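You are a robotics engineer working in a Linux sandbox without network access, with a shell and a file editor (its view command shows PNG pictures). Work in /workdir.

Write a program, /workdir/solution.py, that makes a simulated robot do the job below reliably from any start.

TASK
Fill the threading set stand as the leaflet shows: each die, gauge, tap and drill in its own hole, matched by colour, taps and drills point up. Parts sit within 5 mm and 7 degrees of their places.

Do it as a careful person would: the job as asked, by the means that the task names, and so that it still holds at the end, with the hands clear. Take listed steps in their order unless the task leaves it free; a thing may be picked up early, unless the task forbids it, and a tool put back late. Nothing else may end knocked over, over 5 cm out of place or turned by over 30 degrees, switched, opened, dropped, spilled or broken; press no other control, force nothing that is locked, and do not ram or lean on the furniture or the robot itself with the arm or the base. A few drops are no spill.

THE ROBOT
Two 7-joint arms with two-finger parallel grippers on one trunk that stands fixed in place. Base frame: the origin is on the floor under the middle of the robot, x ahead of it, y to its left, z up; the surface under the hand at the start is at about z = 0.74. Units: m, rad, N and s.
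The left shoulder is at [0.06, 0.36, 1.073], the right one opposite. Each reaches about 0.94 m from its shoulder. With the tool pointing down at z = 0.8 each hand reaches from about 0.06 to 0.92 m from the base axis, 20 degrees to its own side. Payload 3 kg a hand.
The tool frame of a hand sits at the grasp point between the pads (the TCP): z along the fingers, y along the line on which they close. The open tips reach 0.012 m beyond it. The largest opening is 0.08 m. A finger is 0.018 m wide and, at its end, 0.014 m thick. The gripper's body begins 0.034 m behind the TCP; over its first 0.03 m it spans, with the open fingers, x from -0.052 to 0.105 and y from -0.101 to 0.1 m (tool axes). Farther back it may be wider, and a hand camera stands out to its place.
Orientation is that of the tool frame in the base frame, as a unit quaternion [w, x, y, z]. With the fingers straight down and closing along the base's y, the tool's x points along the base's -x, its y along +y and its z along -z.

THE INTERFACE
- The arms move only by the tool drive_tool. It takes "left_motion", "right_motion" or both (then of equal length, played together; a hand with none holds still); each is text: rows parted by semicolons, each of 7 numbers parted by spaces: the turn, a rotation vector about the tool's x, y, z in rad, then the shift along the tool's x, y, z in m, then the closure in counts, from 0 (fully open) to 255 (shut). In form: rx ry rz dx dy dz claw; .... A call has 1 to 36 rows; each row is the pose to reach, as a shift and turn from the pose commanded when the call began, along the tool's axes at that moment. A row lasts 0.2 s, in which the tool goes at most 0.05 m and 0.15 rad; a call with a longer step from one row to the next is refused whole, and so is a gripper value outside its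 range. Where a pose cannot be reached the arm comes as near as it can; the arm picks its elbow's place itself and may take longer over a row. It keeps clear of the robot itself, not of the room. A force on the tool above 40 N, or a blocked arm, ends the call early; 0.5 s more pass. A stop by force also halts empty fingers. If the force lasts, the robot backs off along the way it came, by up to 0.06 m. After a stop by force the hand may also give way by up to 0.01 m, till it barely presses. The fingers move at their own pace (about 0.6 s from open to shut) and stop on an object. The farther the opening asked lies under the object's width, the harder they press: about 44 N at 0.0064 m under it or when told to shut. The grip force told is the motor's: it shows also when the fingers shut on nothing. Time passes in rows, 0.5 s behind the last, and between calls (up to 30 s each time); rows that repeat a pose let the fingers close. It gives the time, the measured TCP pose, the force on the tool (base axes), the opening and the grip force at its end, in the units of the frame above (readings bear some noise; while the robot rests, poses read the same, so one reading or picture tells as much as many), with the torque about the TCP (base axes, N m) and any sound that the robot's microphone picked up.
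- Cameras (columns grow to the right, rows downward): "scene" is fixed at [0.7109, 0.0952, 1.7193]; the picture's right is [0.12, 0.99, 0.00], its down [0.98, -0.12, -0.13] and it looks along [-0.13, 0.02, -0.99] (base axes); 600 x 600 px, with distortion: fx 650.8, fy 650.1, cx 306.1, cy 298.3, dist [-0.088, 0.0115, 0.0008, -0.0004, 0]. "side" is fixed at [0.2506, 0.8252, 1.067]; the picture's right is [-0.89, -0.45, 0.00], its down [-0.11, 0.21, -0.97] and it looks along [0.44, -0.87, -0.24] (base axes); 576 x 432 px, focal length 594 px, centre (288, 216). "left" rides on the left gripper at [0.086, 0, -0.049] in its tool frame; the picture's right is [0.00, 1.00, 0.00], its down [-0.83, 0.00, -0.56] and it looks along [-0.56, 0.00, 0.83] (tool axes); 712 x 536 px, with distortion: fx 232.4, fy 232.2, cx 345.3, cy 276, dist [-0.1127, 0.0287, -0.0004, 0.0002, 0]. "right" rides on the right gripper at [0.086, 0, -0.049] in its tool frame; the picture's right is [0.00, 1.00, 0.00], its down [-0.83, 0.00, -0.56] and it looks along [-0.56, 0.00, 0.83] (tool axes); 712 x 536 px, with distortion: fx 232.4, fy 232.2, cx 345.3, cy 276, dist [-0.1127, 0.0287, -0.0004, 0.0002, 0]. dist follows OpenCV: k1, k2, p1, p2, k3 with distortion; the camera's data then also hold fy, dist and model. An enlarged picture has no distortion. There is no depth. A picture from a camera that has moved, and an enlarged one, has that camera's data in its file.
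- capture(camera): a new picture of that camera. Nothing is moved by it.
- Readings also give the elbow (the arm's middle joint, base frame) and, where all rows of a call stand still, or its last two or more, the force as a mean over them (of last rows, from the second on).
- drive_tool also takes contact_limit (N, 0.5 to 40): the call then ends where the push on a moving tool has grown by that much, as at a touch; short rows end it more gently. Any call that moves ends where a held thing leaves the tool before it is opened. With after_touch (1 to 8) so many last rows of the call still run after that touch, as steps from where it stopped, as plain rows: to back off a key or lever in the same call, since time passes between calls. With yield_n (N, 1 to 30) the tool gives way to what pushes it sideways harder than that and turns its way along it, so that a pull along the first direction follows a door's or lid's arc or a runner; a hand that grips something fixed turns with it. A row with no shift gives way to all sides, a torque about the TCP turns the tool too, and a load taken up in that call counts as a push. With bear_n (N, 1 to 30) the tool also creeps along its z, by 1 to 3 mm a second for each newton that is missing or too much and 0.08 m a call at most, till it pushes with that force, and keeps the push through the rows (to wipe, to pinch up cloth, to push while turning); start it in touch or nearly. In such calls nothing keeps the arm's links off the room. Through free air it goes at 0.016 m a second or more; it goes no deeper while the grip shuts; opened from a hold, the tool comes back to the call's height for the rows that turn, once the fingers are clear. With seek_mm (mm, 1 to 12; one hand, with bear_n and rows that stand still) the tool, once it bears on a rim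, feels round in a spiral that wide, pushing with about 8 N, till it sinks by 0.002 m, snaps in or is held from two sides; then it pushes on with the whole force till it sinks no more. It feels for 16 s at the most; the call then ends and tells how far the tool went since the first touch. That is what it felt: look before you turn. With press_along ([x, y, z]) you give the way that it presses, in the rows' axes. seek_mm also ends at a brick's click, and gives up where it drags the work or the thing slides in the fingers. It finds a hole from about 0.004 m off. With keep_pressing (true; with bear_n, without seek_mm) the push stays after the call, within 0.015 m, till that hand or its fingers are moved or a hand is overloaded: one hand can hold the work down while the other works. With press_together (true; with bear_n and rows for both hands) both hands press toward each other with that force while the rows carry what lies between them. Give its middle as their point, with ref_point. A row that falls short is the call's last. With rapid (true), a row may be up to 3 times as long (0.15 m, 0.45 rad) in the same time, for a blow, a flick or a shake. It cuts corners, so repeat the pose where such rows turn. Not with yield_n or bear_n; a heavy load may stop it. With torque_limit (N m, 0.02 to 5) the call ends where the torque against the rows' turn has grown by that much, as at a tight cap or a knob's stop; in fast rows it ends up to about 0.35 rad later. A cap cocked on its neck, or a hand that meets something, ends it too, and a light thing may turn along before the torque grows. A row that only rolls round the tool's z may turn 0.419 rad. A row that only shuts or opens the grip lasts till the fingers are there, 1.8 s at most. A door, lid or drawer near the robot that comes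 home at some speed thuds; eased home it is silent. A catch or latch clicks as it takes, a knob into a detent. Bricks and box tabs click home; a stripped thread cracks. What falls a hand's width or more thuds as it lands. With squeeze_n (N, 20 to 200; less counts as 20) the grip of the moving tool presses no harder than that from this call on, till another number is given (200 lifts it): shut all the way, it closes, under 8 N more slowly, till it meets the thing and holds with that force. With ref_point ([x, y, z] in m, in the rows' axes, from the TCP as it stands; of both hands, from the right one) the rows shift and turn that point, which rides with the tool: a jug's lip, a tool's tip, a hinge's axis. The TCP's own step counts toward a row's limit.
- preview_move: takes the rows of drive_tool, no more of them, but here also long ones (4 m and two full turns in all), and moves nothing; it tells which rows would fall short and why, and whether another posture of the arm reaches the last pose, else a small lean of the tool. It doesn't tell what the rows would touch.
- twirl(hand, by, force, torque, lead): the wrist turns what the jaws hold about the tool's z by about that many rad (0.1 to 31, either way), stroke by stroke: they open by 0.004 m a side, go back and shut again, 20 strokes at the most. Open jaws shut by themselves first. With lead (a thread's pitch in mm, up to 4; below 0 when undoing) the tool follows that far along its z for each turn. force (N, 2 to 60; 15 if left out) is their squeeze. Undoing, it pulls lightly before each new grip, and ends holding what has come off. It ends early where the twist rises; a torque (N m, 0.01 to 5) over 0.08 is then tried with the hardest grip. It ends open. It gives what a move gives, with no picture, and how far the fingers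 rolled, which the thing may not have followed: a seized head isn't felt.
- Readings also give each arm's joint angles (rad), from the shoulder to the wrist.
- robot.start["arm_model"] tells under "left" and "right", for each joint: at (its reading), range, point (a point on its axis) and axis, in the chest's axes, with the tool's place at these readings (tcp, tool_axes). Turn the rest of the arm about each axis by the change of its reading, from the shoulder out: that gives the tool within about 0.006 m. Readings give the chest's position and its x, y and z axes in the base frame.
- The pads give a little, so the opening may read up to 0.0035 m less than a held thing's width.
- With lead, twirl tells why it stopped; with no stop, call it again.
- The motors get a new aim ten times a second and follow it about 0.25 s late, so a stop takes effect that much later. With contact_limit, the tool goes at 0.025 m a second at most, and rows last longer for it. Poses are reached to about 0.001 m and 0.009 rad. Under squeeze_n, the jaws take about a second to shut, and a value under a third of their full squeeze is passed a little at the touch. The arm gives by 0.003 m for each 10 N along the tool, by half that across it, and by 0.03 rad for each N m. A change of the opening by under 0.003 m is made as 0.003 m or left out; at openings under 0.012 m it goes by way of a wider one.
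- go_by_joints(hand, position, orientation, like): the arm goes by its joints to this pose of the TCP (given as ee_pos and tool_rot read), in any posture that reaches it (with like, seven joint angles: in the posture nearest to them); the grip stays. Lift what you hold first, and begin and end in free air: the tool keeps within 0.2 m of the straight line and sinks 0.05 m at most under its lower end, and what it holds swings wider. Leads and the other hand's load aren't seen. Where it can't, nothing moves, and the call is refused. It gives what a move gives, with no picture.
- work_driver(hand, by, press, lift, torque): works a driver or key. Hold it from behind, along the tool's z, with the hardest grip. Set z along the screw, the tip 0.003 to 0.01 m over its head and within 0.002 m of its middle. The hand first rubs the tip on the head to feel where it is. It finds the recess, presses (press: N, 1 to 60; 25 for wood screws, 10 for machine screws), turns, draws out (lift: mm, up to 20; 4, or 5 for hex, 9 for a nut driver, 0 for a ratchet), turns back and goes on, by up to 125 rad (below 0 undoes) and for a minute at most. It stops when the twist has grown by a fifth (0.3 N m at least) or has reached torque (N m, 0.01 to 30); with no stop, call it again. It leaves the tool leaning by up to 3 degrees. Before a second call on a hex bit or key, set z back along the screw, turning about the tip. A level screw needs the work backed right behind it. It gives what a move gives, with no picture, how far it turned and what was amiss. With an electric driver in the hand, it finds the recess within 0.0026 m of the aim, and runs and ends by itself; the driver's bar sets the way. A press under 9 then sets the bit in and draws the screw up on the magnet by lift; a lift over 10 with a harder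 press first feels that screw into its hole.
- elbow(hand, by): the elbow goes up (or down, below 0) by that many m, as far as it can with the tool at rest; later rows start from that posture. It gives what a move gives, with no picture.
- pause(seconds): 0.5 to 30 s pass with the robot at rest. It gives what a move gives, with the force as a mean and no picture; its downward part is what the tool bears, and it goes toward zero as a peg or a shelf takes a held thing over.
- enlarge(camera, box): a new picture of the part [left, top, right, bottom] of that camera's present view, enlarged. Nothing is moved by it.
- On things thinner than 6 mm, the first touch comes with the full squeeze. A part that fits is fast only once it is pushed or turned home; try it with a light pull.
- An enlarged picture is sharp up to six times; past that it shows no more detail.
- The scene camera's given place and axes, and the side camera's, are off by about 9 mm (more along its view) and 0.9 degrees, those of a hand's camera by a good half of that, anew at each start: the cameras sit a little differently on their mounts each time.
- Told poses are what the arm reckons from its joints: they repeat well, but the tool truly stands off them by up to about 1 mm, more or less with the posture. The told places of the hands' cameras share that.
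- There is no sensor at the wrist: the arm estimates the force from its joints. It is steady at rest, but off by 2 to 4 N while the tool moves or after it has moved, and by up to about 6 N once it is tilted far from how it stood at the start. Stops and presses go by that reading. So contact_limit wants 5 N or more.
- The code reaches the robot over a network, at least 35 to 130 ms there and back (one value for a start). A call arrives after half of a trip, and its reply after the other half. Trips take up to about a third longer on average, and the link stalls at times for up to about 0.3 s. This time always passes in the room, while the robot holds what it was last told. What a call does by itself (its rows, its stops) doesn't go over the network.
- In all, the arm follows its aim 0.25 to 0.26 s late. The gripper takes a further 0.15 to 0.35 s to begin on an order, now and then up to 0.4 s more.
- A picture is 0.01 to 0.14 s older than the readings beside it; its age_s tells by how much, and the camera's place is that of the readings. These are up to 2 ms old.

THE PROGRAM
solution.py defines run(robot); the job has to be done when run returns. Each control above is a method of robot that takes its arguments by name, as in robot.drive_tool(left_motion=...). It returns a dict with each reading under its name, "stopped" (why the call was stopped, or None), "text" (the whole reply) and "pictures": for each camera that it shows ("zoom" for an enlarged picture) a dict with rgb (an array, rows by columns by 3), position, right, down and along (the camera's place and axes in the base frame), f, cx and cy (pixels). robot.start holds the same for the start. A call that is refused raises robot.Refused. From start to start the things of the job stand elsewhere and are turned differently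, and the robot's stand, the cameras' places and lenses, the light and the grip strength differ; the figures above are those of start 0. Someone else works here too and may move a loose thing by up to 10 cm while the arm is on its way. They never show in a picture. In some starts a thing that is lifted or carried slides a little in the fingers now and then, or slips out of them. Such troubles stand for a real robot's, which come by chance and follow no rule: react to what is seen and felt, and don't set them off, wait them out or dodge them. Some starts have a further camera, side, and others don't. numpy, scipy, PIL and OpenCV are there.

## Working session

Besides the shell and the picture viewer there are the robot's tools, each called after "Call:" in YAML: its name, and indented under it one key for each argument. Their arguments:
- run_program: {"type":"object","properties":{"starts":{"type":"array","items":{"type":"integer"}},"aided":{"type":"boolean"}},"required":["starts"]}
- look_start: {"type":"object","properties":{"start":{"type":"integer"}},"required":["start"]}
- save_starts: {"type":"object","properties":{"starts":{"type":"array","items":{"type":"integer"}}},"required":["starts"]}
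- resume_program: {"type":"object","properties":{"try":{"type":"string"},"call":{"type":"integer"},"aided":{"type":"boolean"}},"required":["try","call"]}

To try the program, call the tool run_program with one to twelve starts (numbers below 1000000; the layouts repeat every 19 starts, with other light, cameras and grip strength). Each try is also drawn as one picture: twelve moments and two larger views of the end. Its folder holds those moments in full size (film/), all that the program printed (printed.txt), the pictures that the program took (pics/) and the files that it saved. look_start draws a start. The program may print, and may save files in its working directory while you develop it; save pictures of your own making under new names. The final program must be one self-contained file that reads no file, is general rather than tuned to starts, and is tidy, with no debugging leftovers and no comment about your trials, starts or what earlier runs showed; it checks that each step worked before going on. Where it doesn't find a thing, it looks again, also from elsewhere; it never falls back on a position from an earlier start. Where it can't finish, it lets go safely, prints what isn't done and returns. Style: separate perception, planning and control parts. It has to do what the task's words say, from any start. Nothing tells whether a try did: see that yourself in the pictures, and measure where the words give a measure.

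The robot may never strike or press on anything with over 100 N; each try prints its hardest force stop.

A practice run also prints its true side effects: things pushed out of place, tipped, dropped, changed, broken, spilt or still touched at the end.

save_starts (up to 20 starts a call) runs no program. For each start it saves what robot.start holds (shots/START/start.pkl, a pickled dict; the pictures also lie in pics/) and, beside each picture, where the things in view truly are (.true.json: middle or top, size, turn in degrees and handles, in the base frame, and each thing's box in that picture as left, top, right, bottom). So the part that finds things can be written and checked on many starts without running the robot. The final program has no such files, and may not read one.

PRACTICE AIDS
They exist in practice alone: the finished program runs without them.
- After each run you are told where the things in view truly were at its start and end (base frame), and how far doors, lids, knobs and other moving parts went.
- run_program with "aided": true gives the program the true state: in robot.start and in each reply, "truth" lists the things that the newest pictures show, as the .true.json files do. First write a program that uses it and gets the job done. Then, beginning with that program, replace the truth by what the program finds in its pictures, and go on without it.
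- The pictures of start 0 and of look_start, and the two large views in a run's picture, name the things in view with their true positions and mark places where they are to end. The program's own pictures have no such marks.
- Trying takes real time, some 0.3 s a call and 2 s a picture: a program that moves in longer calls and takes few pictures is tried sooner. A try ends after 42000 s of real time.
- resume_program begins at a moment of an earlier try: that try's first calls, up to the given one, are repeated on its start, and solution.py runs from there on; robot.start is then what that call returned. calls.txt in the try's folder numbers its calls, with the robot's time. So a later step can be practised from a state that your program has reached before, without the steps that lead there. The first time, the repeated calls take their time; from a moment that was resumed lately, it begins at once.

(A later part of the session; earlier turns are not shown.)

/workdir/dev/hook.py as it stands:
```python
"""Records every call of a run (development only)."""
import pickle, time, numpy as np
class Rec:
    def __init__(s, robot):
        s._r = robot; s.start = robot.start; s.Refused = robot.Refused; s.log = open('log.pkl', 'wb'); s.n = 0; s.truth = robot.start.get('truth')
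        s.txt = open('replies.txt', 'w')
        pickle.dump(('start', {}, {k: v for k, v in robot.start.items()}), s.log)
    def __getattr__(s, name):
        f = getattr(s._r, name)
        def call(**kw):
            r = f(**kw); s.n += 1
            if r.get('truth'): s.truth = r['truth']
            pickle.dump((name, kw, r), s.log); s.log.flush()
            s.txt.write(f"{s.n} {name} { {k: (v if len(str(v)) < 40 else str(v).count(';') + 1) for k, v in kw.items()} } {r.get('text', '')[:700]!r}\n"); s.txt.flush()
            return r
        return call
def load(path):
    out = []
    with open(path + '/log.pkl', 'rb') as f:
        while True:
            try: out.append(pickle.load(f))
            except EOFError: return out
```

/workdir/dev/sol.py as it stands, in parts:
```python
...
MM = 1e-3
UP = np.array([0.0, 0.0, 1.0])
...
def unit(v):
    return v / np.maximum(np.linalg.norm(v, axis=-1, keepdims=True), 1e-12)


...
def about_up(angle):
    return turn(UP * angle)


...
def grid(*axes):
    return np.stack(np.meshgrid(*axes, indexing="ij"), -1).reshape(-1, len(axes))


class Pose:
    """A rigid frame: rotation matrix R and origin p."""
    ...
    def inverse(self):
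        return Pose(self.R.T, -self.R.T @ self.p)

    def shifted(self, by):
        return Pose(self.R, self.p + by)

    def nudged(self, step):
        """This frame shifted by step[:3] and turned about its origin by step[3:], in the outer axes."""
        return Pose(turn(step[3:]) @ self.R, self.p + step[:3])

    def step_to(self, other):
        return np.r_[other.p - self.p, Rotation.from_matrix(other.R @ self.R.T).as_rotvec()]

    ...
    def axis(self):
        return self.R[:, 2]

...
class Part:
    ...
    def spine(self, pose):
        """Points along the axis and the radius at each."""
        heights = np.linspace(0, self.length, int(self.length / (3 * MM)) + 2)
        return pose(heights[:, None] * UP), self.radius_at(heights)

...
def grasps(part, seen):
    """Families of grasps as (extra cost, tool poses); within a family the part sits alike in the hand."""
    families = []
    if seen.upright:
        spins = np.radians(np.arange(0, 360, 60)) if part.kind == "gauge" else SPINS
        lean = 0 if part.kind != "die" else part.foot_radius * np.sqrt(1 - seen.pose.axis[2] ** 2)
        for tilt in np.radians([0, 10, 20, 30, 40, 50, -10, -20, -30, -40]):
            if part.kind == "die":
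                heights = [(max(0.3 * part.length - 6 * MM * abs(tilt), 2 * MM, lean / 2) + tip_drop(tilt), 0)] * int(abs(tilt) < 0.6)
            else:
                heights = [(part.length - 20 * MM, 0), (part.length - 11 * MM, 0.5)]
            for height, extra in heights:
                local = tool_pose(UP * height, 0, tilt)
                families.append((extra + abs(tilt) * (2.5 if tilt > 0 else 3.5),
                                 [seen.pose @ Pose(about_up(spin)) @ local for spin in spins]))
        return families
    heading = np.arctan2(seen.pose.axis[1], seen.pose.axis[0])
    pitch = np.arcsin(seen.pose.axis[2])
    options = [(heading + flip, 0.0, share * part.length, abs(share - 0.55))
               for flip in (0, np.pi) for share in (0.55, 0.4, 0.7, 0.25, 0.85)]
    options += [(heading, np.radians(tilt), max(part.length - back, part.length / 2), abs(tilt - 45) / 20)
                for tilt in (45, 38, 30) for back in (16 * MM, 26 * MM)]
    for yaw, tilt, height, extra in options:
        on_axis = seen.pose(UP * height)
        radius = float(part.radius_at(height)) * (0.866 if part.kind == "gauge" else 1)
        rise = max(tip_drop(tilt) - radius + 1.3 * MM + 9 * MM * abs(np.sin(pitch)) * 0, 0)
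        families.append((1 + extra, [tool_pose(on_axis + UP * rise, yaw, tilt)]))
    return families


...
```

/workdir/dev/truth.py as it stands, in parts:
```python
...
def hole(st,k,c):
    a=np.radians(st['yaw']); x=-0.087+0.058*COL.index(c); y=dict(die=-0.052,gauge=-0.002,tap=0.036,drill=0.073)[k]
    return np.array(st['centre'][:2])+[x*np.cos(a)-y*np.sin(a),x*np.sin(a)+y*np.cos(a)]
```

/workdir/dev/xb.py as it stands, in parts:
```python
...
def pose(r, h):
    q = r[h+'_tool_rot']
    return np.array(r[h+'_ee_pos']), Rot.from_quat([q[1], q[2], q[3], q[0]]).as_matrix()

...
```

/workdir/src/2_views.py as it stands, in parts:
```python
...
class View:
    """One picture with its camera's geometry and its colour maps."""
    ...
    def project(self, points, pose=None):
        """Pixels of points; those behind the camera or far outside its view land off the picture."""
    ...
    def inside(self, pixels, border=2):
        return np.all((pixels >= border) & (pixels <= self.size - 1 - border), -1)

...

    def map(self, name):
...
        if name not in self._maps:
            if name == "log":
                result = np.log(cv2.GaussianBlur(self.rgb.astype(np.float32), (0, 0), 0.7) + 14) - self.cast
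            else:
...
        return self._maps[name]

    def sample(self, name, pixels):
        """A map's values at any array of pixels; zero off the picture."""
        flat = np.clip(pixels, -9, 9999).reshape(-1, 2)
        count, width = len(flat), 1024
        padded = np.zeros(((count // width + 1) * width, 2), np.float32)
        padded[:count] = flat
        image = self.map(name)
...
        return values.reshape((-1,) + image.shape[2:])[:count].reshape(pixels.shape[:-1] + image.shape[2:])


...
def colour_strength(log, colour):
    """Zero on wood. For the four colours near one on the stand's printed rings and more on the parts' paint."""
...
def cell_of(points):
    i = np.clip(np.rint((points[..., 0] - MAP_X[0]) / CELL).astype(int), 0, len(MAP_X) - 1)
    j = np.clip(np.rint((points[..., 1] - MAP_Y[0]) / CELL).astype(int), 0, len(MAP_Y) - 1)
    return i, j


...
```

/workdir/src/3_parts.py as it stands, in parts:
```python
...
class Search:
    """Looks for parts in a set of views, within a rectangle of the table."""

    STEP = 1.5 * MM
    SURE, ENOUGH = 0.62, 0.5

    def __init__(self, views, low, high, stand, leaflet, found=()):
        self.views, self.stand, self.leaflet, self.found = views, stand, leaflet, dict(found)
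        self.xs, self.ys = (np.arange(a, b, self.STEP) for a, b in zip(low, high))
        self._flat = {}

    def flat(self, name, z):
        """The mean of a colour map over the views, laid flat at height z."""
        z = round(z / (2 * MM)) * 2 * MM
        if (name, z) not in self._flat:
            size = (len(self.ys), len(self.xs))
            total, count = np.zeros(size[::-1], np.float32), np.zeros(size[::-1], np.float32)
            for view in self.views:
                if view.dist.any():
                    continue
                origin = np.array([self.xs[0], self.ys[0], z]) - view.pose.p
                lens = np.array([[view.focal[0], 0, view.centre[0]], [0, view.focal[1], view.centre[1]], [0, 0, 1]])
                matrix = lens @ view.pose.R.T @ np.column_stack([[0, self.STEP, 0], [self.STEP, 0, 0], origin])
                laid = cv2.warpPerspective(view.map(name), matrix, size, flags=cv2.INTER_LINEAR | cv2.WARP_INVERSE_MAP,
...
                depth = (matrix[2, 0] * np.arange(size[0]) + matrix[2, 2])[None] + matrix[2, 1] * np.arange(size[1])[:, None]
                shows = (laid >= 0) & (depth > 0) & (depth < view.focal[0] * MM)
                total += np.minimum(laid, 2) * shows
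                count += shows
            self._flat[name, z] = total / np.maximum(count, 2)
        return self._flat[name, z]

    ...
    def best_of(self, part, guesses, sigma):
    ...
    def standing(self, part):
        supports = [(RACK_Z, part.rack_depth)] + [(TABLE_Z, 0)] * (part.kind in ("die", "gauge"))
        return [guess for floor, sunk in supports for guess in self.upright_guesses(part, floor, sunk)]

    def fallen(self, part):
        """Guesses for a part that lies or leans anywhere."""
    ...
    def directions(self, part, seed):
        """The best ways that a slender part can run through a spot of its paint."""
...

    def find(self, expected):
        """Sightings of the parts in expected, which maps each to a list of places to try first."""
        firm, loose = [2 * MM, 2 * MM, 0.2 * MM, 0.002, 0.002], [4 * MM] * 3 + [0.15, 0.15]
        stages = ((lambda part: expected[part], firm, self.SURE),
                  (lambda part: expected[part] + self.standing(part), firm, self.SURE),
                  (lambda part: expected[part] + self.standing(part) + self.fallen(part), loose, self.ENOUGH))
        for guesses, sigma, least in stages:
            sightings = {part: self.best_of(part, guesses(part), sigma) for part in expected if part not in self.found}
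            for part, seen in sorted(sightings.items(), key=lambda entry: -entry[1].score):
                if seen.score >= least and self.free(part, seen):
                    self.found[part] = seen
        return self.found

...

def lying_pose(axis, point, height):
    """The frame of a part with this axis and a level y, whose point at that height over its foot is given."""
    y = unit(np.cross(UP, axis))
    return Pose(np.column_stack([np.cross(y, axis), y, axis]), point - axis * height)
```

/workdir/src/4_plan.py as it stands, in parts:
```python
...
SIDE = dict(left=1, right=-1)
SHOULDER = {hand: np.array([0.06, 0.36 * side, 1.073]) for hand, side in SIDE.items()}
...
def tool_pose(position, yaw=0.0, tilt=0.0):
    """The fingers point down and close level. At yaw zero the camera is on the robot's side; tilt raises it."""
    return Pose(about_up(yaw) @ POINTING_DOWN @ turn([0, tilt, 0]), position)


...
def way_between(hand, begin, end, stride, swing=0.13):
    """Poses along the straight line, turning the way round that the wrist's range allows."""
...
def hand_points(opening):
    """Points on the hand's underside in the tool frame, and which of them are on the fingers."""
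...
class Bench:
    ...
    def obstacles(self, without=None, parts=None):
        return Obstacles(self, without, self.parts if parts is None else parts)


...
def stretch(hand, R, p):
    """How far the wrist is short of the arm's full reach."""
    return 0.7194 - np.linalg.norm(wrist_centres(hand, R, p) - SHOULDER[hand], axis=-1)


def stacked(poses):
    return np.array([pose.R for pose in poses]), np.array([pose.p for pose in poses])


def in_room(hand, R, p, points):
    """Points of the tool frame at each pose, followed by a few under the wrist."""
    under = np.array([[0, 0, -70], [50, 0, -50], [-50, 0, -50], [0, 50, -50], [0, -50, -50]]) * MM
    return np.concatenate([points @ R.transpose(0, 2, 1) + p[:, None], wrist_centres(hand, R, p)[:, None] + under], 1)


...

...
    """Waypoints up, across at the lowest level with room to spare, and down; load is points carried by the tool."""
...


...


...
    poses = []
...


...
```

View /workdir/v/a.png

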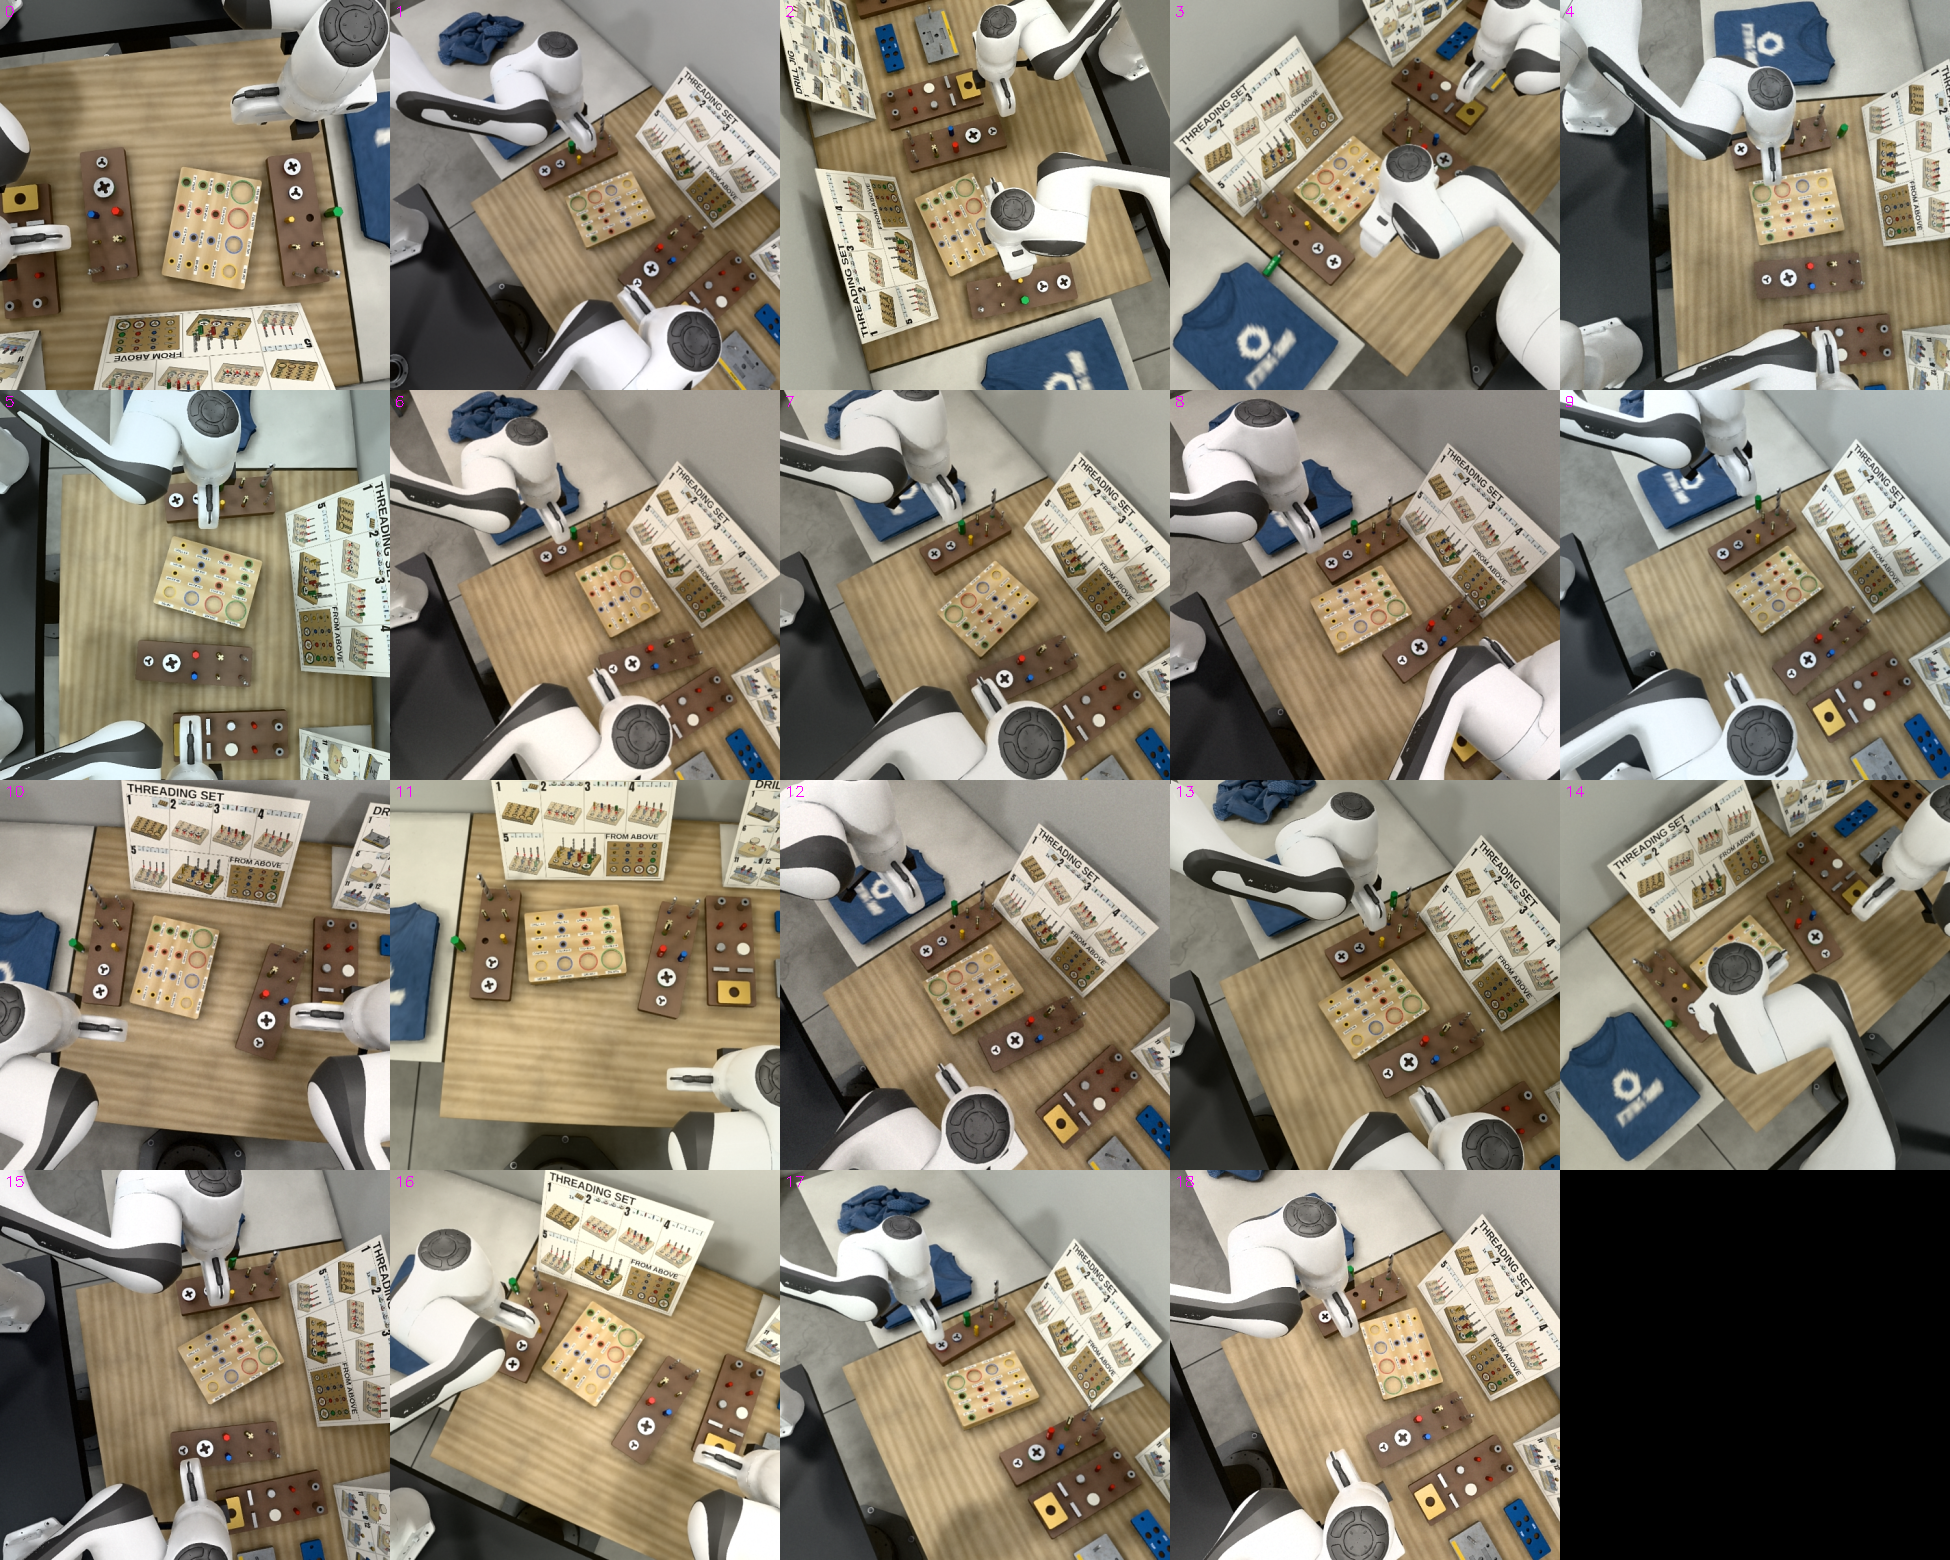

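```bash
cd /workdir && python3 - <<'EOF'
import re
def sub(fn, old, new, count=1):
    s=open(fn).read(); assert old in s, (fn, old[:60]); open(fn,'w').write(s.replace(old,new,count))

# compact maps
sub('src/2_views.py','''    def map(self, name):
        """'log' is the picture's logarithm; a colour's name gives how strongly each pixel has that colour."""
        if name not in self._maps:
            if name == "log":
                result = np.log(cv2.GaussianBlur(self.rgb.astype(np.float32), (0, 0), 0.7) + 14) - self.cast
            else:
                result = colour_strength(self.map("log"), name)
            self._maps[name] = result
        return self._maps[name]
''','''    def map(self, name):
        """In thousandths: 'log' is the picture's logarithm; a colour's name gives how strongly each pixel has it."""
        if name not in self._maps:
            if name == "log":
                result = np.log(cv2.GaussianBlur(self.rgb.astype(np.float32), (0, 0), 0.7) + 14) - self.cast
            else:
                result = colour_strength(self.map("log") * np.float32(1e-3), name)
            self._maps[name] = np.int16(result * 1000)
        return self._maps[name]
''')
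sub('src/2_views.py','''values = cv2.remap(image, padded.reshape(-1, width, 2), None, cv2.INTER_LINEAR)
''','''values = cv2.remap(image, padded.reshape(-1, width, 2), None, cv2.INTER_LINEAR) * np.float32(1e-3)
''')
sub('src/3_parts.py','''                laid = cv2.warpPerspective(view.map(name), matrix, size, flags=cv2.INTER_LINEAR | cv2.WARP_INVERSE_MAP,
                                           borderValue=-1e3)
''','''                laid = cv2.warpPerspective(view.map(name), matrix, size, flags=cv2.INTER_LINEAR | cv2.WARP_INVERSE_MAP,
                                           borderValue=-3e4) * np.float32(1e-3)
''')
s=open('src/4_plan.py').read()
s=s[:s.index('def route(')]+'''def route(hand, begin, end, opening, obstacles, load=(), lowest=0.0):
    """Waypoints up, across at the lowest level with room to spare, and down; load is points carried by the tool."""
    points = np.r_[hand_points(opening)[0], np.reshape(load, (-1, 3))]
    halfway = way_between(hand, begin, end, np.linalg.norm(end.p - begin.p) / 1.9 + 1e-9, 9)[0]
    options = []
    for pull in (0.0, 0.05, 0.1, 0.2):
        corners = [begin] + [halfway.shifted([-pull, 0, 0])] * (pull > 0) + [end]
        R, p = stacked([begin] + [pose for a, b in zip(corners, corners[1:]) for pose in way_between(hand, a, b, 8 * MM, 0.07)])
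        swept = in_room(hand, R, p, points)
        z = max((obstacles.roomy[0][cell_of(swept)] - swept[..., 2] + p[:, 2:]).max() + 12 * MM, lowest)
        short = max(5 * MM - stretch(hand, R, np.c_[p[:, :2], np.maximum(p[:, 2], z)]).min(), 0)
        options.append((z + 0.4 * pull + 20 * short, [pose.shifted(UP * max(z - pose.p[2], 0)) for pose in corners]))
    return min(options, key=lambda option: option[0])[1] + [end]


def viewpoints(hand, stand):
    """Four poses from which a hand's camera sees the stand and its own side of it in different directions."""
    side = SIDE[hand]
    return [within_reach(hand, [stand.p[0] + ahead, stand.p[1] + side * aside, z], side * yaw, tilt)
            for yaw, tilt, ahead, aside, z in ((-1.2, 0, -0.05, 0.22, 1.0), (-0.3, -0.3, -0.15, 0.14, 0.98),
                                               (0, 0.5, 0, 0.1, 1.0), (1.0, 0, -0.1, -0.03, 1.0))]


def viewpoints_over(hand, point):
    """Three poses from which a hand's camera sees a point on the table closely."""
    poses = []
    for yaw in SIDE[hand] * np.array([-1.3, -0.2, 0.9]):
        back = about_up(yaw) @ [-0.07, 0, 0]
        poses.append(within_reach(hand, [point[0] + back[0], point[1] + back[1], 0.96], yaw, 0))
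    return poses


def within_reach(hand, position, yaw, tilt):
    """The tool pose, drawn in towards the shoulder as far as easy reach needs."""
    out = (position - SHOULDER[hand]) * [1, 1, 0]
    return tool_pose(position - unit(out) * max(np.linalg.norm(out) - 0.78 + 0.2 * max(tilt, 0), 0), yaw, tilt)
'''
s=s.replace(' + 9 * MM * abs(np.sin(pitch)) * 0','').replace("    pitch = np.arcsin(seen.pose.axis[2])\n","")
s=re.sub(r'    def ground\(self.*?return ground\n\n','',s,flags=re.S)
open('src/4_plan.py','w').write(s)
EOF
cat > src/5_control.py <<'EOF'


# ======================================================================================================
# Control
# ======================================================================================================

def claw_for(width):
    return int(np.clip(round(255 * (1 - width / 0.08)), 0, 255))


class Camera:
    """Takes pictures with one of the robot's cameras, corrected by what has been learnt of its mount and colours."""

    def __init__(self, robot, name):
        self.robot, self.name = robot, name
        self.error, self.cast = Pose(), np.zeros(3)

    def view(self, picture):
        return View(picture, self.error, self.cast)

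    def whole(self):
        return self.view(self.robot.capture(camera=self.name)["pictures"][self.name])

    def enlarged(self, middle, half):
        box = [int(round(v)) for v in np.r_[middle - half, middle + half]]
        return self.view(self.robot.enlarge(camera=self.name, box=box)["pictures"]["zoom"])

    def close(self, whole, points):
        """An enlarged picture of the points, or the whole picture where they do not show or fill most of it."""
        pixels = whole.project(points)
        pixels = pixels[whole.inside(pixels, border=-60)]
        if not len(pixels):
            return whole
        low, high = pixels.min(0), pixels.max(0)
        half = whole.size / 2 * max(np.max((high - low) / whole.size), 1 / 6)
        if half[0] > 0.45 * whole.size[0]:
            return whole
        return self.enlarged(np.clip((low + high) / 2, half, whole.size - half), half)

    def tiles(self, whole, points, zoom=2.5):
        """Enlarged pictures that between them show nearly all of the points."""
        pixels = whole.project(points)
        pixels = pixels[whole.inside(pixels)]
        half = whole.size / zoom / 2
        middles = grid(*[np.linspace(h, size - h, 13) for h, size in zip(half, whole.size)])
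        covers = np.all(np.abs(pixels - middles[:, None]) < 0.92 * half, -1)
        views = []
        while covers.sum(1).max() > 0.03 * len(pixels):
            best = covers.sum(1).argmax()
            views.append(self.enlarged(middles[best], half))
            covers = covers[:, ~covers[best]]
        return views


class Arm:
    """One arm with its gripper and camera. It keeps track of the commanded pose, from which rows count."""

    def __init__(self, robot, hand):
        self.robot, self.hand, self.camera = robot, hand, Camera(robot, hand)
        self.reading = robot.start
        self.aim = self.measured
        self.claw = claw_for(self.opening)

    @property
    def measured(self):
        w, x, y, z = self.reading[self.hand + "_tool_rot"]
        return Pose(Rotation.from_quat([x, y, z, w]).as_matrix(), self.reading[self.hand + "_ee_pos"])

    @property
    def opening(self):
        return self.reading[self.hand + "_opening"]

    @property
    def force(self):
        return np.array(self.reading[self.hand + "_wrist_force"], float)

    def _rows(self, poses):
        back = self.aim.inverse()
        steps = [back @ pose for pose in poses]
        numbers = [np.r_[Rotation.from_matrix(step.R).as_rotvec(), step.p] for step in steps]
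        return {self.hand + "_motion": ";".join(" ".join(f"{v:.6f}" for v in row) + f" {self.claw}" for row in numbers)}

    def _drive(self, poses, **options):
        """Run rows through the poses; true if the tool got to the last one."""
        for first in range(0, len(poses), 36):
            chunk = poses[first:first + 36]
            begin = self.aim
            self.reading = self.robot.drive_tool(**self._rows(chunk), **options)
            self.aim = chunk[-1]
            if self.reading["stopped"] and "contact_limit" in options:
                line = unit(self.aim.p - begin.p)
                self.aim = begin.shifted(line * ((self.measured.p - begin.p) @ line))
            miss = self.aim.step_to(self.measured)
            astray = np.linalg.norm(miss[:3]) > 3 * MM or np.linalg.norm(miss[3:]) > 0.025
            if astray:
                log("astray", self.hand, miss * 1000, self.reading["stopped"])  # DEV
                self.aim = self.measured
            if self.reading["stopped"] or astray:
                return False
        return True

    def go(self, *waypoints, stride=40 * MM):
        """Move through the waypoints, slowing at each so that it is met closely; true if the tool got there."""
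        poses, begin = [], self.aim
        for end in waypoints:
            way = [begin] + way_between(self.hand, begin, end, stride)
            last = way[-2].step_to(end)
            size = max(np.linalg.norm(last[:3]) / (4 * MM), np.linalg.norm(last[3:]) / 0.025)
            if size > 0.01:
                poses += way[1:-1] + [end.nudged(-last / max(size, 1))] * int(size > 1.5) + [end]
                begin = end
        return self._drive(poses + [begin])

    def swing_to(self, pose, like):
        """Go by the joints, through free air, into the posture nearest to these joint angles."""
        x, y, z, w = Rotation.from_matrix(pose.R).as_quat()
        try:
            self.reading = self.robot.go_by_joints(hand=self.hand, position=pose.p.tolist(), orientation=[w, x, y, z], like=like)
        except self.robot.Refused:
            return False
        self.aim = self.measured
        return not self.reading["stopped"]

    def feel(self, by, limit=7.0):
        """Shift gently until something is touched; gives how far the tool went."""
        begin = self.aim
        self._drive(way_between(self.hand, begin, begin.shifted(by), 4 * MM), contact_limit=limit)
        return np.linalg.norm(self.aim.p - begin.p)

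    def seek(self, width):
        """Bear down and feel round for a hole."""
        self.reading = self.robot.drive_tool(**self._rows([self.aim] * 2), bear_n=8, seek_mm=width / MM,
                                             press_along=(self.aim.R.T @ -UP).tolist())
        self.aim = self.measured

    def set_opening(self, width):
        self.claw = claw_for(width)
        self._drive([self.aim])

    def can_follow(self, *waypoints):
        poses, begin = [], self.aim
        for end in waypoints:
            poses += way_between(self.hand, begin, end, 0.3, 0.9)
            begin = end
        try:
            return "fall short" not in self.robot.preview_move(**self._rows(poses))["text"]
        except self.robot.Refused:
            return False
EOF
grep -n "fall short" -r runs/*/printed.txt runs/*/replies.txt 2>/dev/null | head -5; sed -n 1,12p runs/009_start1/replies.txt | cut -c1-900
```

```text
runs/007_start0/printed.txt:64:{'stopped': None, 'text': 'left hand would fall short: row 2, 3 (row 2: the arm is stretched; short by 0.166 m and 0.0 rad; another posture of the arm reaches the last pose)', 'left hand would fall short': 'row 2, 3 (row 2: the arm is stretched; short by 0.166 m and 0.0 rad; another posture of the arm reaches the last pose)', 'pictures': {}} 0.2956242561340332
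1 drive_tool {'left_motion': 14} "time_s: 3.4\nleft_ee_pos: [0.349, 0.5498, 1.0794]\nleft_tool_rot: [0.002, -0.001, 1.0, 0.001]\nleft_wrist_force: [0.1, -0.1, 0.1]\nleft_wrist_torque: [0.02, -0.02, -0.05]\nleft_opening: 0.0801\nleft_gripper_force: 0.0\nleft_joint angles: [-0.176, -0.696, -0.365, 2.653, -0.253, 1.159, -0.358]\nleft_elbow: [-0.086, 0.3641, 1.3649]\nright_ee_pos: [0.4631, -0.3125, 1.042]\nright_tool_rot: [0.0, -0.001, 1.0, 0.0]\nright_wrist_force: [-1.3, 0.3, 1.3]\nright_wrist_torque: [-0.01, 0.0, 0.05]\nright_opening: 0.0801\nright_gripper_force: 0.0\nright_joint angles: [0.054, -0.398, 0.059, 2.564, 0.028, 0.976, 0.094]\nright_elbow: [0.0129, -0.3579, 1.3961]\nleft joints allow a turn about the tool's z of: [4.014, -3.665]\nch"
2 drive_tool {'right_motion': 9} "time_s: 5.8\nleft_ee_pos: [0.3501, 0.5493, 1.0791]\nleft_tool_rot: [0.002, -0.001, 1.0, 0.002]\nleft_wrist_force: [0.2, -0.6, -0.6]\nleft_wrist_torque: [0.02, -0.06, 0.03]\nleft_opening: 0.0801\nleft_gripper_force: 0.0\nleft_joint angles: [-0.175, -0.693, -0.365, 2.651, -0.253, 1.157, -0.356]\nleft_elbow: [-0.0851, 0.3641, 1.365]\nright_ee_pos: [0.35, -0.5503, 1.0806]\nright_tool_rot: [0.0, 0.0, 1.0, 0.0]\nright_wrist_force: [-0.4, 0.4, 0.1]\nright_wrist_torque: [0.13, 0.01, 0.04]\nright_opening: 0.0801\nright_gripper_force: 0.0\nright_joint angles: [-0.227, -0.679, -0.318, 2.646, -0.216, 1.157, -0.391]\nright_elbow: [-0.08, -0.3541, 1.3678]\nright joints allow a turn about the tool's z of: [3.665, -4.014]\nc"
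3 drive_tool {'right_motion': 17} "time_s: 9.8\nleft_ee_pos: [0.3499, 0.5497, 1.0792]\nleft_tool_rot: [0.002, -0.001, 1.0, 0.002]\nleft_wrist_force: [0.8, -0.4, -1.1]\nleft_wrist_torque: [0.07, -0.01, 0.06]\nleft_opening: 0.0801\nleft_gripper_force: 0.0\nleft_joint angles: [-0.175, -0.693, -0.365, 2.651, -0.253, 1.157, -0.356]\nleft_elbow: [-0.0851, 0.3641, 1.365]\nright_ee_pos: [0.4198, -0.1198, 1.0502]\nright_tool_rot: [0.328, -0.625, 0.627, 0.33]\nright_wrist_force: [-0.7, -1.8, 0.6]\nright_wrist_torque: [-0.27, 0.35, -0.02]\nright_opening: 0.0801\nright_gripper_force: 0.1\nright_joint angles: [1.443, -0.84, -1.089, 2.782, 0.394, 0.426, -1.531]\nright_elbow: [0.1059, -0.577, 1.3121]\nright joints allow a turn about the tool's z of: [4.014,"
4 drive_tool {'left_motion': 18} "time_s: 14.0\nleft_ee_pos: [0.5955, 0.2366, 0.7839]\nleft_tool_rot: [0.002, 0.07, 0.998, 0.0]\nleft_wrist_force: [-1.4, -0.2, -0.2]\nleft_wrist_torque: [0.09, -0.08, -0.09]\nleft_opening: 0.042\nleft_gripper_force: 0.0\nleft_joint angles: [0.199, 0.518, 0.024, 2.201, -0.03, 0.421, 0.108]\nleft_elbow: [0.2829, 0.313, 1.307]\nright_ee_pos: [0.4196, -0.1202, 1.0502]\nright_tool_rot: [0.328, -0.625, 0.627, 0.329]\nright_wrist_force: [-0.5, -1.1, 0.8]\nright_wrist_torque: [-0.21, 0.23, -0.03]\nright_opening: 0.0801\nright_gripper_force: 0.1\nright_joint angles: [1.442, -0.84, -1.089, 2.782, 0.394, 0.426, -1.531]\nright_elbow: [0.1048, -0.577, 1.3129]\nleft joints allow a turn about the tool's z of: [4.363, -2.618"
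5 drive_tool {'left_motion': 2} "time_s: 15.1\nleft_ee_pos: [0.5954, 0.2366, 0.7794]\nleft_tool_rot: [0.002, 0.07, 0.998, 0.0]\nleft_wrist_force: [1.4, 0.1, 1.3]\nleft_wrist_torque: [0.04, 0.12, -0.01]\nleft_opening: 0.042\nleft_gripper_force: 0.0\nleft_joint angles: [0.199, 0.529, 0.024, 2.199, -0.031, 0.412, 0.108]\nleft_elbow: [0.2861, 0.3119, 1.3039]\nright_ee_pos: [0.4198, -0.1202, 1.0502]\nright_tool_rot: [0.328, -0.625, 0.627, 0.33]\nright_wrist_force: [-0.3, -1.0, 0.7]\nright_wrist_torque: [-0.21, 0.24, -0.01]\nright_opening: 0.0801\nright_gripper_force: 0.0\nright_joint angles: [1.442, -0.84, -1.089, 2.782, 0.394, 0.426, -1.531]\nright_elbow: [0.1063, -0.577, 1.312]\nleft joints allow a turn about the tool's z of: [4.363, -2.618]\nc"
6 drive_tool {'left_motion': 1} 'time_s: 16.8\nleft_ee_pos: [0.5954, 0.2366, 0.7795]\nleft_tool_rot: [0.002, 0.07, 0.998, 0.0]\nleft_wrist_force: [1.4, 0.1, 1.4]\nleft_mean force: [1.42, 0.15, 1.37]\nleft_wrist_torque: [0.04, 0.11, -0.01]\nleft_opening: 0.0293\nleft_gripper_force: 22.6\nleft_joint angles: [0.199, 0.529, 0.024, 2.199, -0.03, 0.412, 0.108]\nleft_elbow: [0.2861, 0.3119, 1.3039]\nright_ee_pos: [0.4198, -0.1202, 1.0502]\nright_tool_rot: [0.328, -0.625, 0.627, 0.33]\nright_wrist_force: [-0.4, -0.9, 0.6]\nright_mean force: [-0.4, -0.98, 0.65]\nright_wrist_torque: [-0.2, 0.24, -0.03]\nright_opening: 0.0801\nright_gripper_force: 0.1\nright_joint angles: [1.442, -0.84, -1.089, 2.782, 0.394, 0.426, -1.531]\nright_elbow: [0.1063, -0.577'
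7 drive_tool {'left_motion': 15} "time_s: 18.2\nleft_ee_pos: [0.5948, 0.2372, 0.9275]\nleft_tool_rot: [-0.002, 0.07, 0.998, -0.001]\nleft_wrist_force: [-0.2, -0.1, -0.1]\nleft_wrist_torque: [0.06, -0.05, 0.11]\nleft_opening: 0.0\nleft_gripper_force: 18.1\nleft_joint angles: [0.187, 0.201, 0.038, 2.211, -0.009, 0.733, 0.093]\nleft_elbow: [0.201, 0.3299, 1.3662]\nright_ee_pos: [0.42, -0.1201, 1.0501]\nright_tool_rot: [0.328, -0.625, 0.627, 0.33]\nright_wrist_force: [-1.2, -0.5, 1.3]\nright_wrist_torque: [-0.34, 0.21, -0.1]\nright_opening: 0.0801\nright_gripper_force: 0.1\nright_joint angles: [1.442, -0.84, -1.089, 2.782, 0.394, 0.426, -1.531]\nright_elbow: [0.1063, -0.577, 1.312]\nleft joints allow a turn about the tool's z of: [3.84, -2.094]\n"
8 capture {'camera': 'right'} 'taken'
9 enlarge {'camera': 'right', 'box': [197, 187, 316, 276]} '5.55 times; it has an f, cx and cy of its own'
10 enlarge {'camera': 'right', 'box': [197, 192, 316, 281]} '5.56 times; it has an f, cx and cy of its own'
11 capture {'camera': 'left'} 'taken'
12 enlarge {'camera': 'left', 'box': [288, 330, 407, 419]} '5.60 times; it has an f, cx and cy of its own'
```

```bash
cd /workdir/dev && python3 - <<'EOF'
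import hook
L=hook.load('/workdir/runs/009_start1')
n=0
for i,(nm,kw,r) in enumerate(L):
    if nm!='drive_tool': continue
    h='left' if 'left_motion' in kw else 'right'
    m=kw[h+'_motion'].split(';')
    if m[-1].split()[-1]=='255':
        print(i,len(m),r['time_s'],r[h+'_opening'],r[h+'_gripper_force'],r[h+'_ee_pos'],r['stopped']); n+=1
        if n>24: break
print(L[7][2]['text'][700:])
print(L[7][2].keys())
EOF
```

```text
6 1 16.8 0.0293 22.6 [0.5954, 0.2366, 0.7795] None
7 15 18.2 0.0 18.1 [0.5948, 0.2372, 0.9275] stopped in row 5 (left hand): the held thing left the tool; the commanded pose is now the measured one
13 13 22.0 0.0 17.9 [0.5946, 0.2374, 0.8149] None
14 11 24.4 0.0 18.0 [0.5954, 0.2369, 0.7899] stopped in row 9 (left hand): the force on the tool changed by as much as was asked; the commanded pose now lies on the row's line, as far along as the tool got
18 1 33.4 0.0376 23.6 [0.5372, 0.245, 0.7795] None
19 14 36.8 0.0376 23.1 [0.4193, 0.1598, 1.077] None
25 13 40.5 0.0376 23.3 [0.5369, 0.2454, 0.8147] None
26 11 43.5 0.0376 22.6 [0.5378, 0.2451, 0.7792] stopped in row 11 (left hand): the force on the tool changed by as much as was asked; the commanded pose now lies on the row's line, as far along as the tool got
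30 1 51.8 0.0121 23.0 [0.6491, 0.2028, 0.8002] None
31 15 55.4 0.0121 23.2 [0.4195, 0.1598, 1.0965] None
37 14 59.4 0.0121 23.0 [0.649, 0.2028, 0.835] None
38 11 62.4 0.0121 23.3 [0.6495, 0.2022, 0.8] stopped in row 11 (left hand): the force on the tool changed by as much as was asked; the commanded pose now lies on the row's line, as far along as the tool got
42 1 69.8 0.02 23.3 [0.656, 0.2548, 0.8116] None
43 16 73.6 0.02 23.2 [0.4196, 0.1599, 1.1026] None
49 15 77.8 0.02 23.2 [0.6562, 0.2552, 0.8467] None
50 11 80.8 0.02 22.8 [0.6568, 0.2552, 0.8114] stopped in row 11 (left hand): the force on the tool changed by as much as was asked; the commanded pose now lies on the row's line, as far along as the tool got
54 1 89.1 0.0 17.8 [0.7229, 0.2457, 0.8546] None
55 16 92.9 0.0 18.2 [0.4221, 0.1597, 1.1078] None
61 16 97.3 0.0 17.8 [0.7151, 0.2476, 0.8544] None
62 11 98.4 0.0 18.3 [0.7165, 0.2473, 0.8547] stopped in row 2 (left hand): the force on the tool changed by as much as was asked; the commanded pose now lies on the row's line, as far along as the tool got
66 1 105.6 0.0117 22.8 [0.7079, 0.1958, 0.8201] None
67 17 109.6 0.0117 23.2 [0.4196, 0.1594, 1.1066] None
73 16 114.0 0.0117 22.8 [0.7074, 0.1953, 0.8545] None
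74 11 117.0 0.0117 22.4 [0.7081, 0.1956, 0.82] stopped in row 11 (left hand): the force on the tool changed by as much as was asked; the commanded pose now lies on the row's line, as far along as the tool got
78 1 124.4 0.0 18.0 [0.7658, 0.1883, 0.8706] None
chest position: [0.0002, -0.0002, 1.0731]
chest axes: [[1.0, 0.0001, -0.0002], [-0.0001, 1.0, 0.0], [0.0002, 0.0, 1.0]]
stopped in row 5 (left hand): the held thing left the tool; the commanded pose is now the measured one
dict_keys(['stopped', 'text', 'time_s', 'left_ee_pos', 'left_tool_rot', 'left_wrist_force', 'left_wrist_torque', 'left_opening', 'left_gripper_force', 'left_joint angles', 'left_elbow', 'right_ee_pos', 'right_tool_rot', 'right_wrist_force', 'right_wrist_torque', 'right_opening', 'right_gripper_force', 'right_joint angles', 'right_elbow', "left joints allow a turn about the tool's z of", 'chest position', 'chest axes', 'stopped in row 5 (left hand)', 'pictures'])
```

```bash
cd /workdir && python3 - <<'EOF'
def sub(fn, old, new, count=1):
    s=open(fn).read(); assert old in s, (fn, old[:60]); open(fn,'w').write(s.replace(old,new,count))
sub('src/5_control.py','''            if self.reading["stopped"] and "contact_limit" in options:
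                line = unit(self.aim.p - begin.p)
                self.aim = begin.shifted(line * ((self.measured.p - begin.p) @ line))
''','''            if "row's line" in (self.reading["stopped"] or ""):
                line = unit(self.aim.p - begin.p)
                self.aim = begin.shifted(line * ((self.measured.p - begin.p) @ line))
            elif self.reading["stopped"]:
                log("stopped", self.reading["stopped"])  # DEV
                self.aim = self.measured
''')
s=open('src/3_parts.py').read()
a=s.index('    def find(self, expected):'); b=s.index('def lying_pose')
s=s[:a]+'''    def find(self, expected, anywhere):
        """Sightings of the parts in expected, which maps each to a list of places to try first."""
        firm, loose = [2 * MM, 2 * MM, 0.2 * MM, 0.002, 0.002], [4 * MM] * 3 + [0.15, 0.15]
        stages = [(lambda part: expected[part], firm, self.SURE),
                  (lambda part: expected[part] + self.standing(part), firm, self.SURE),
                  (lambda part: expected[part] + self.standing(part) + (self.fallen(part) if anywhere else []),
                   loose if anywhere else firm, self.ENOUGH)]
        for guesses, sigma, least in stages:
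            sightings = {part: self.best_of(part, guesses(part), sigma) for part in expected if part not in self.found}
            for part, seen in sorted(sightings.items(), key=lambda entry: -entry[1].score):
                if seen.score >= least and self.free(part, seen):
                    self.found[part] = seen
        return self.found

    def free(self, part, sighting):
        """Is this place neither taken by another part nor one where a close look has shown that the part is not?"""
        middle = sighting.pose([0, 0, part.paint_height])
        if any(other is part and np.linalg.norm(point - middle) < 12 * MM for other, point in self.refuted):
            return False
        return all(np.min(np.linalg.norm(other.spine(seen.pose)[0] - middle, axis=1)) > 6 * MM
                   and (other.colour != part.colour or np.linalg.norm(seen.pose([0, 0, other.paint_height]) - middle) > 12 * MM)
                   for other, seen in self.found.items())


'''+s[b:]
s=s.replace('''    SURE, ENOUGH = 0.62, 0.5

    def __init__(self, views, low, high, stand, leaflet, found=()):
        self.views, self.stand, self.leaflet, self.found = views, stand, leaflet, dict(found)
''','''    SURE, ENOUGH = 0.62, 0.45

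    def __init__(self, views, low, high, stand, leaflet, found=(), refuted=()):
        self.views, self.stand, self.leaflet, self.found, self.refuted = views, stand, leaflet, dict(found), refuted
''')
s+='''

def fit_held(views, part, prior, tool, floor=0.0):
    """A held part's pose. The pads keep it in their middle plane; within that it may have slid or swung."""
    grip = float(prior.inverse()(tool.p)[2])
    frame = Pose(np.column_stack([np.cross(tool.R[:, 1], prior.axis), tool.R[:, 1], prior.axis]), prior(UP * grip))
    frame.R = Rotation.from_matrix(frame.R).as_matrix()
    part_in_frame = frame.inverse() @ prior
    starts = [frame @ Pose().nudged(np.array([x, 0, z, 0, swing, 0])) @ part_in_frame
              for x, z, swing in grid([0], [0], [0])]
    return starts
'''*0
open('src/3_parts.py','w').write(s)
EOF
cat dev/t7.py
```

```text
from t5 import *
import sol
D=pickle.load(open('/workdir/runs/009_start1/parts.pkl','rb'))
P={p.name:p for p in PARTS}; ims=[]
for name,h,aim,up,v,v2,own,v3 in D:
    if name in('blue die','blue tap','yellow drill'): continue
    p=P[name]; v3._maps={}
    g=Pose(about_up(0),aim.p-[0,0,up])
    g,sc=best_shift([v3],p,g,0,grid(np.arange(-8,8.1,.5),np.arange(-8,8.1,.5),[0])*MM)
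    f=fit_part([v3],p,g,[5*MM]*3+[.02,.02,0.3 if p.kind=='gauge' else 1e-4],reaches=(2,2,1.2,.7,.4,.4))
    e,m=part_edges(v3,p,f,0,0.5*MM); r=e.residuals(f)/v3.pixels_per_metre(f.p)*1000
    print(name,round(sc,2),Pose(None,aim.p-[0,0,up]).step_to(f)*1000,len(r),np.std(r).round(3))
    z=np.round(e.points[:,2]*1000,1); u,c=np.unique(z,return_counts=True)
    print('    ',[(float(a),round(float(np.median(r[z==a])),2)) for a in u[c>4]],'side',np.median(r[np.isin(z,u[c<=4])]).round(2) if (c<=4).any() else '')
    ims.append(draw(v3,p,f))
mont(ims,'/workdir/v/a.png',4,480,['']*16)
```

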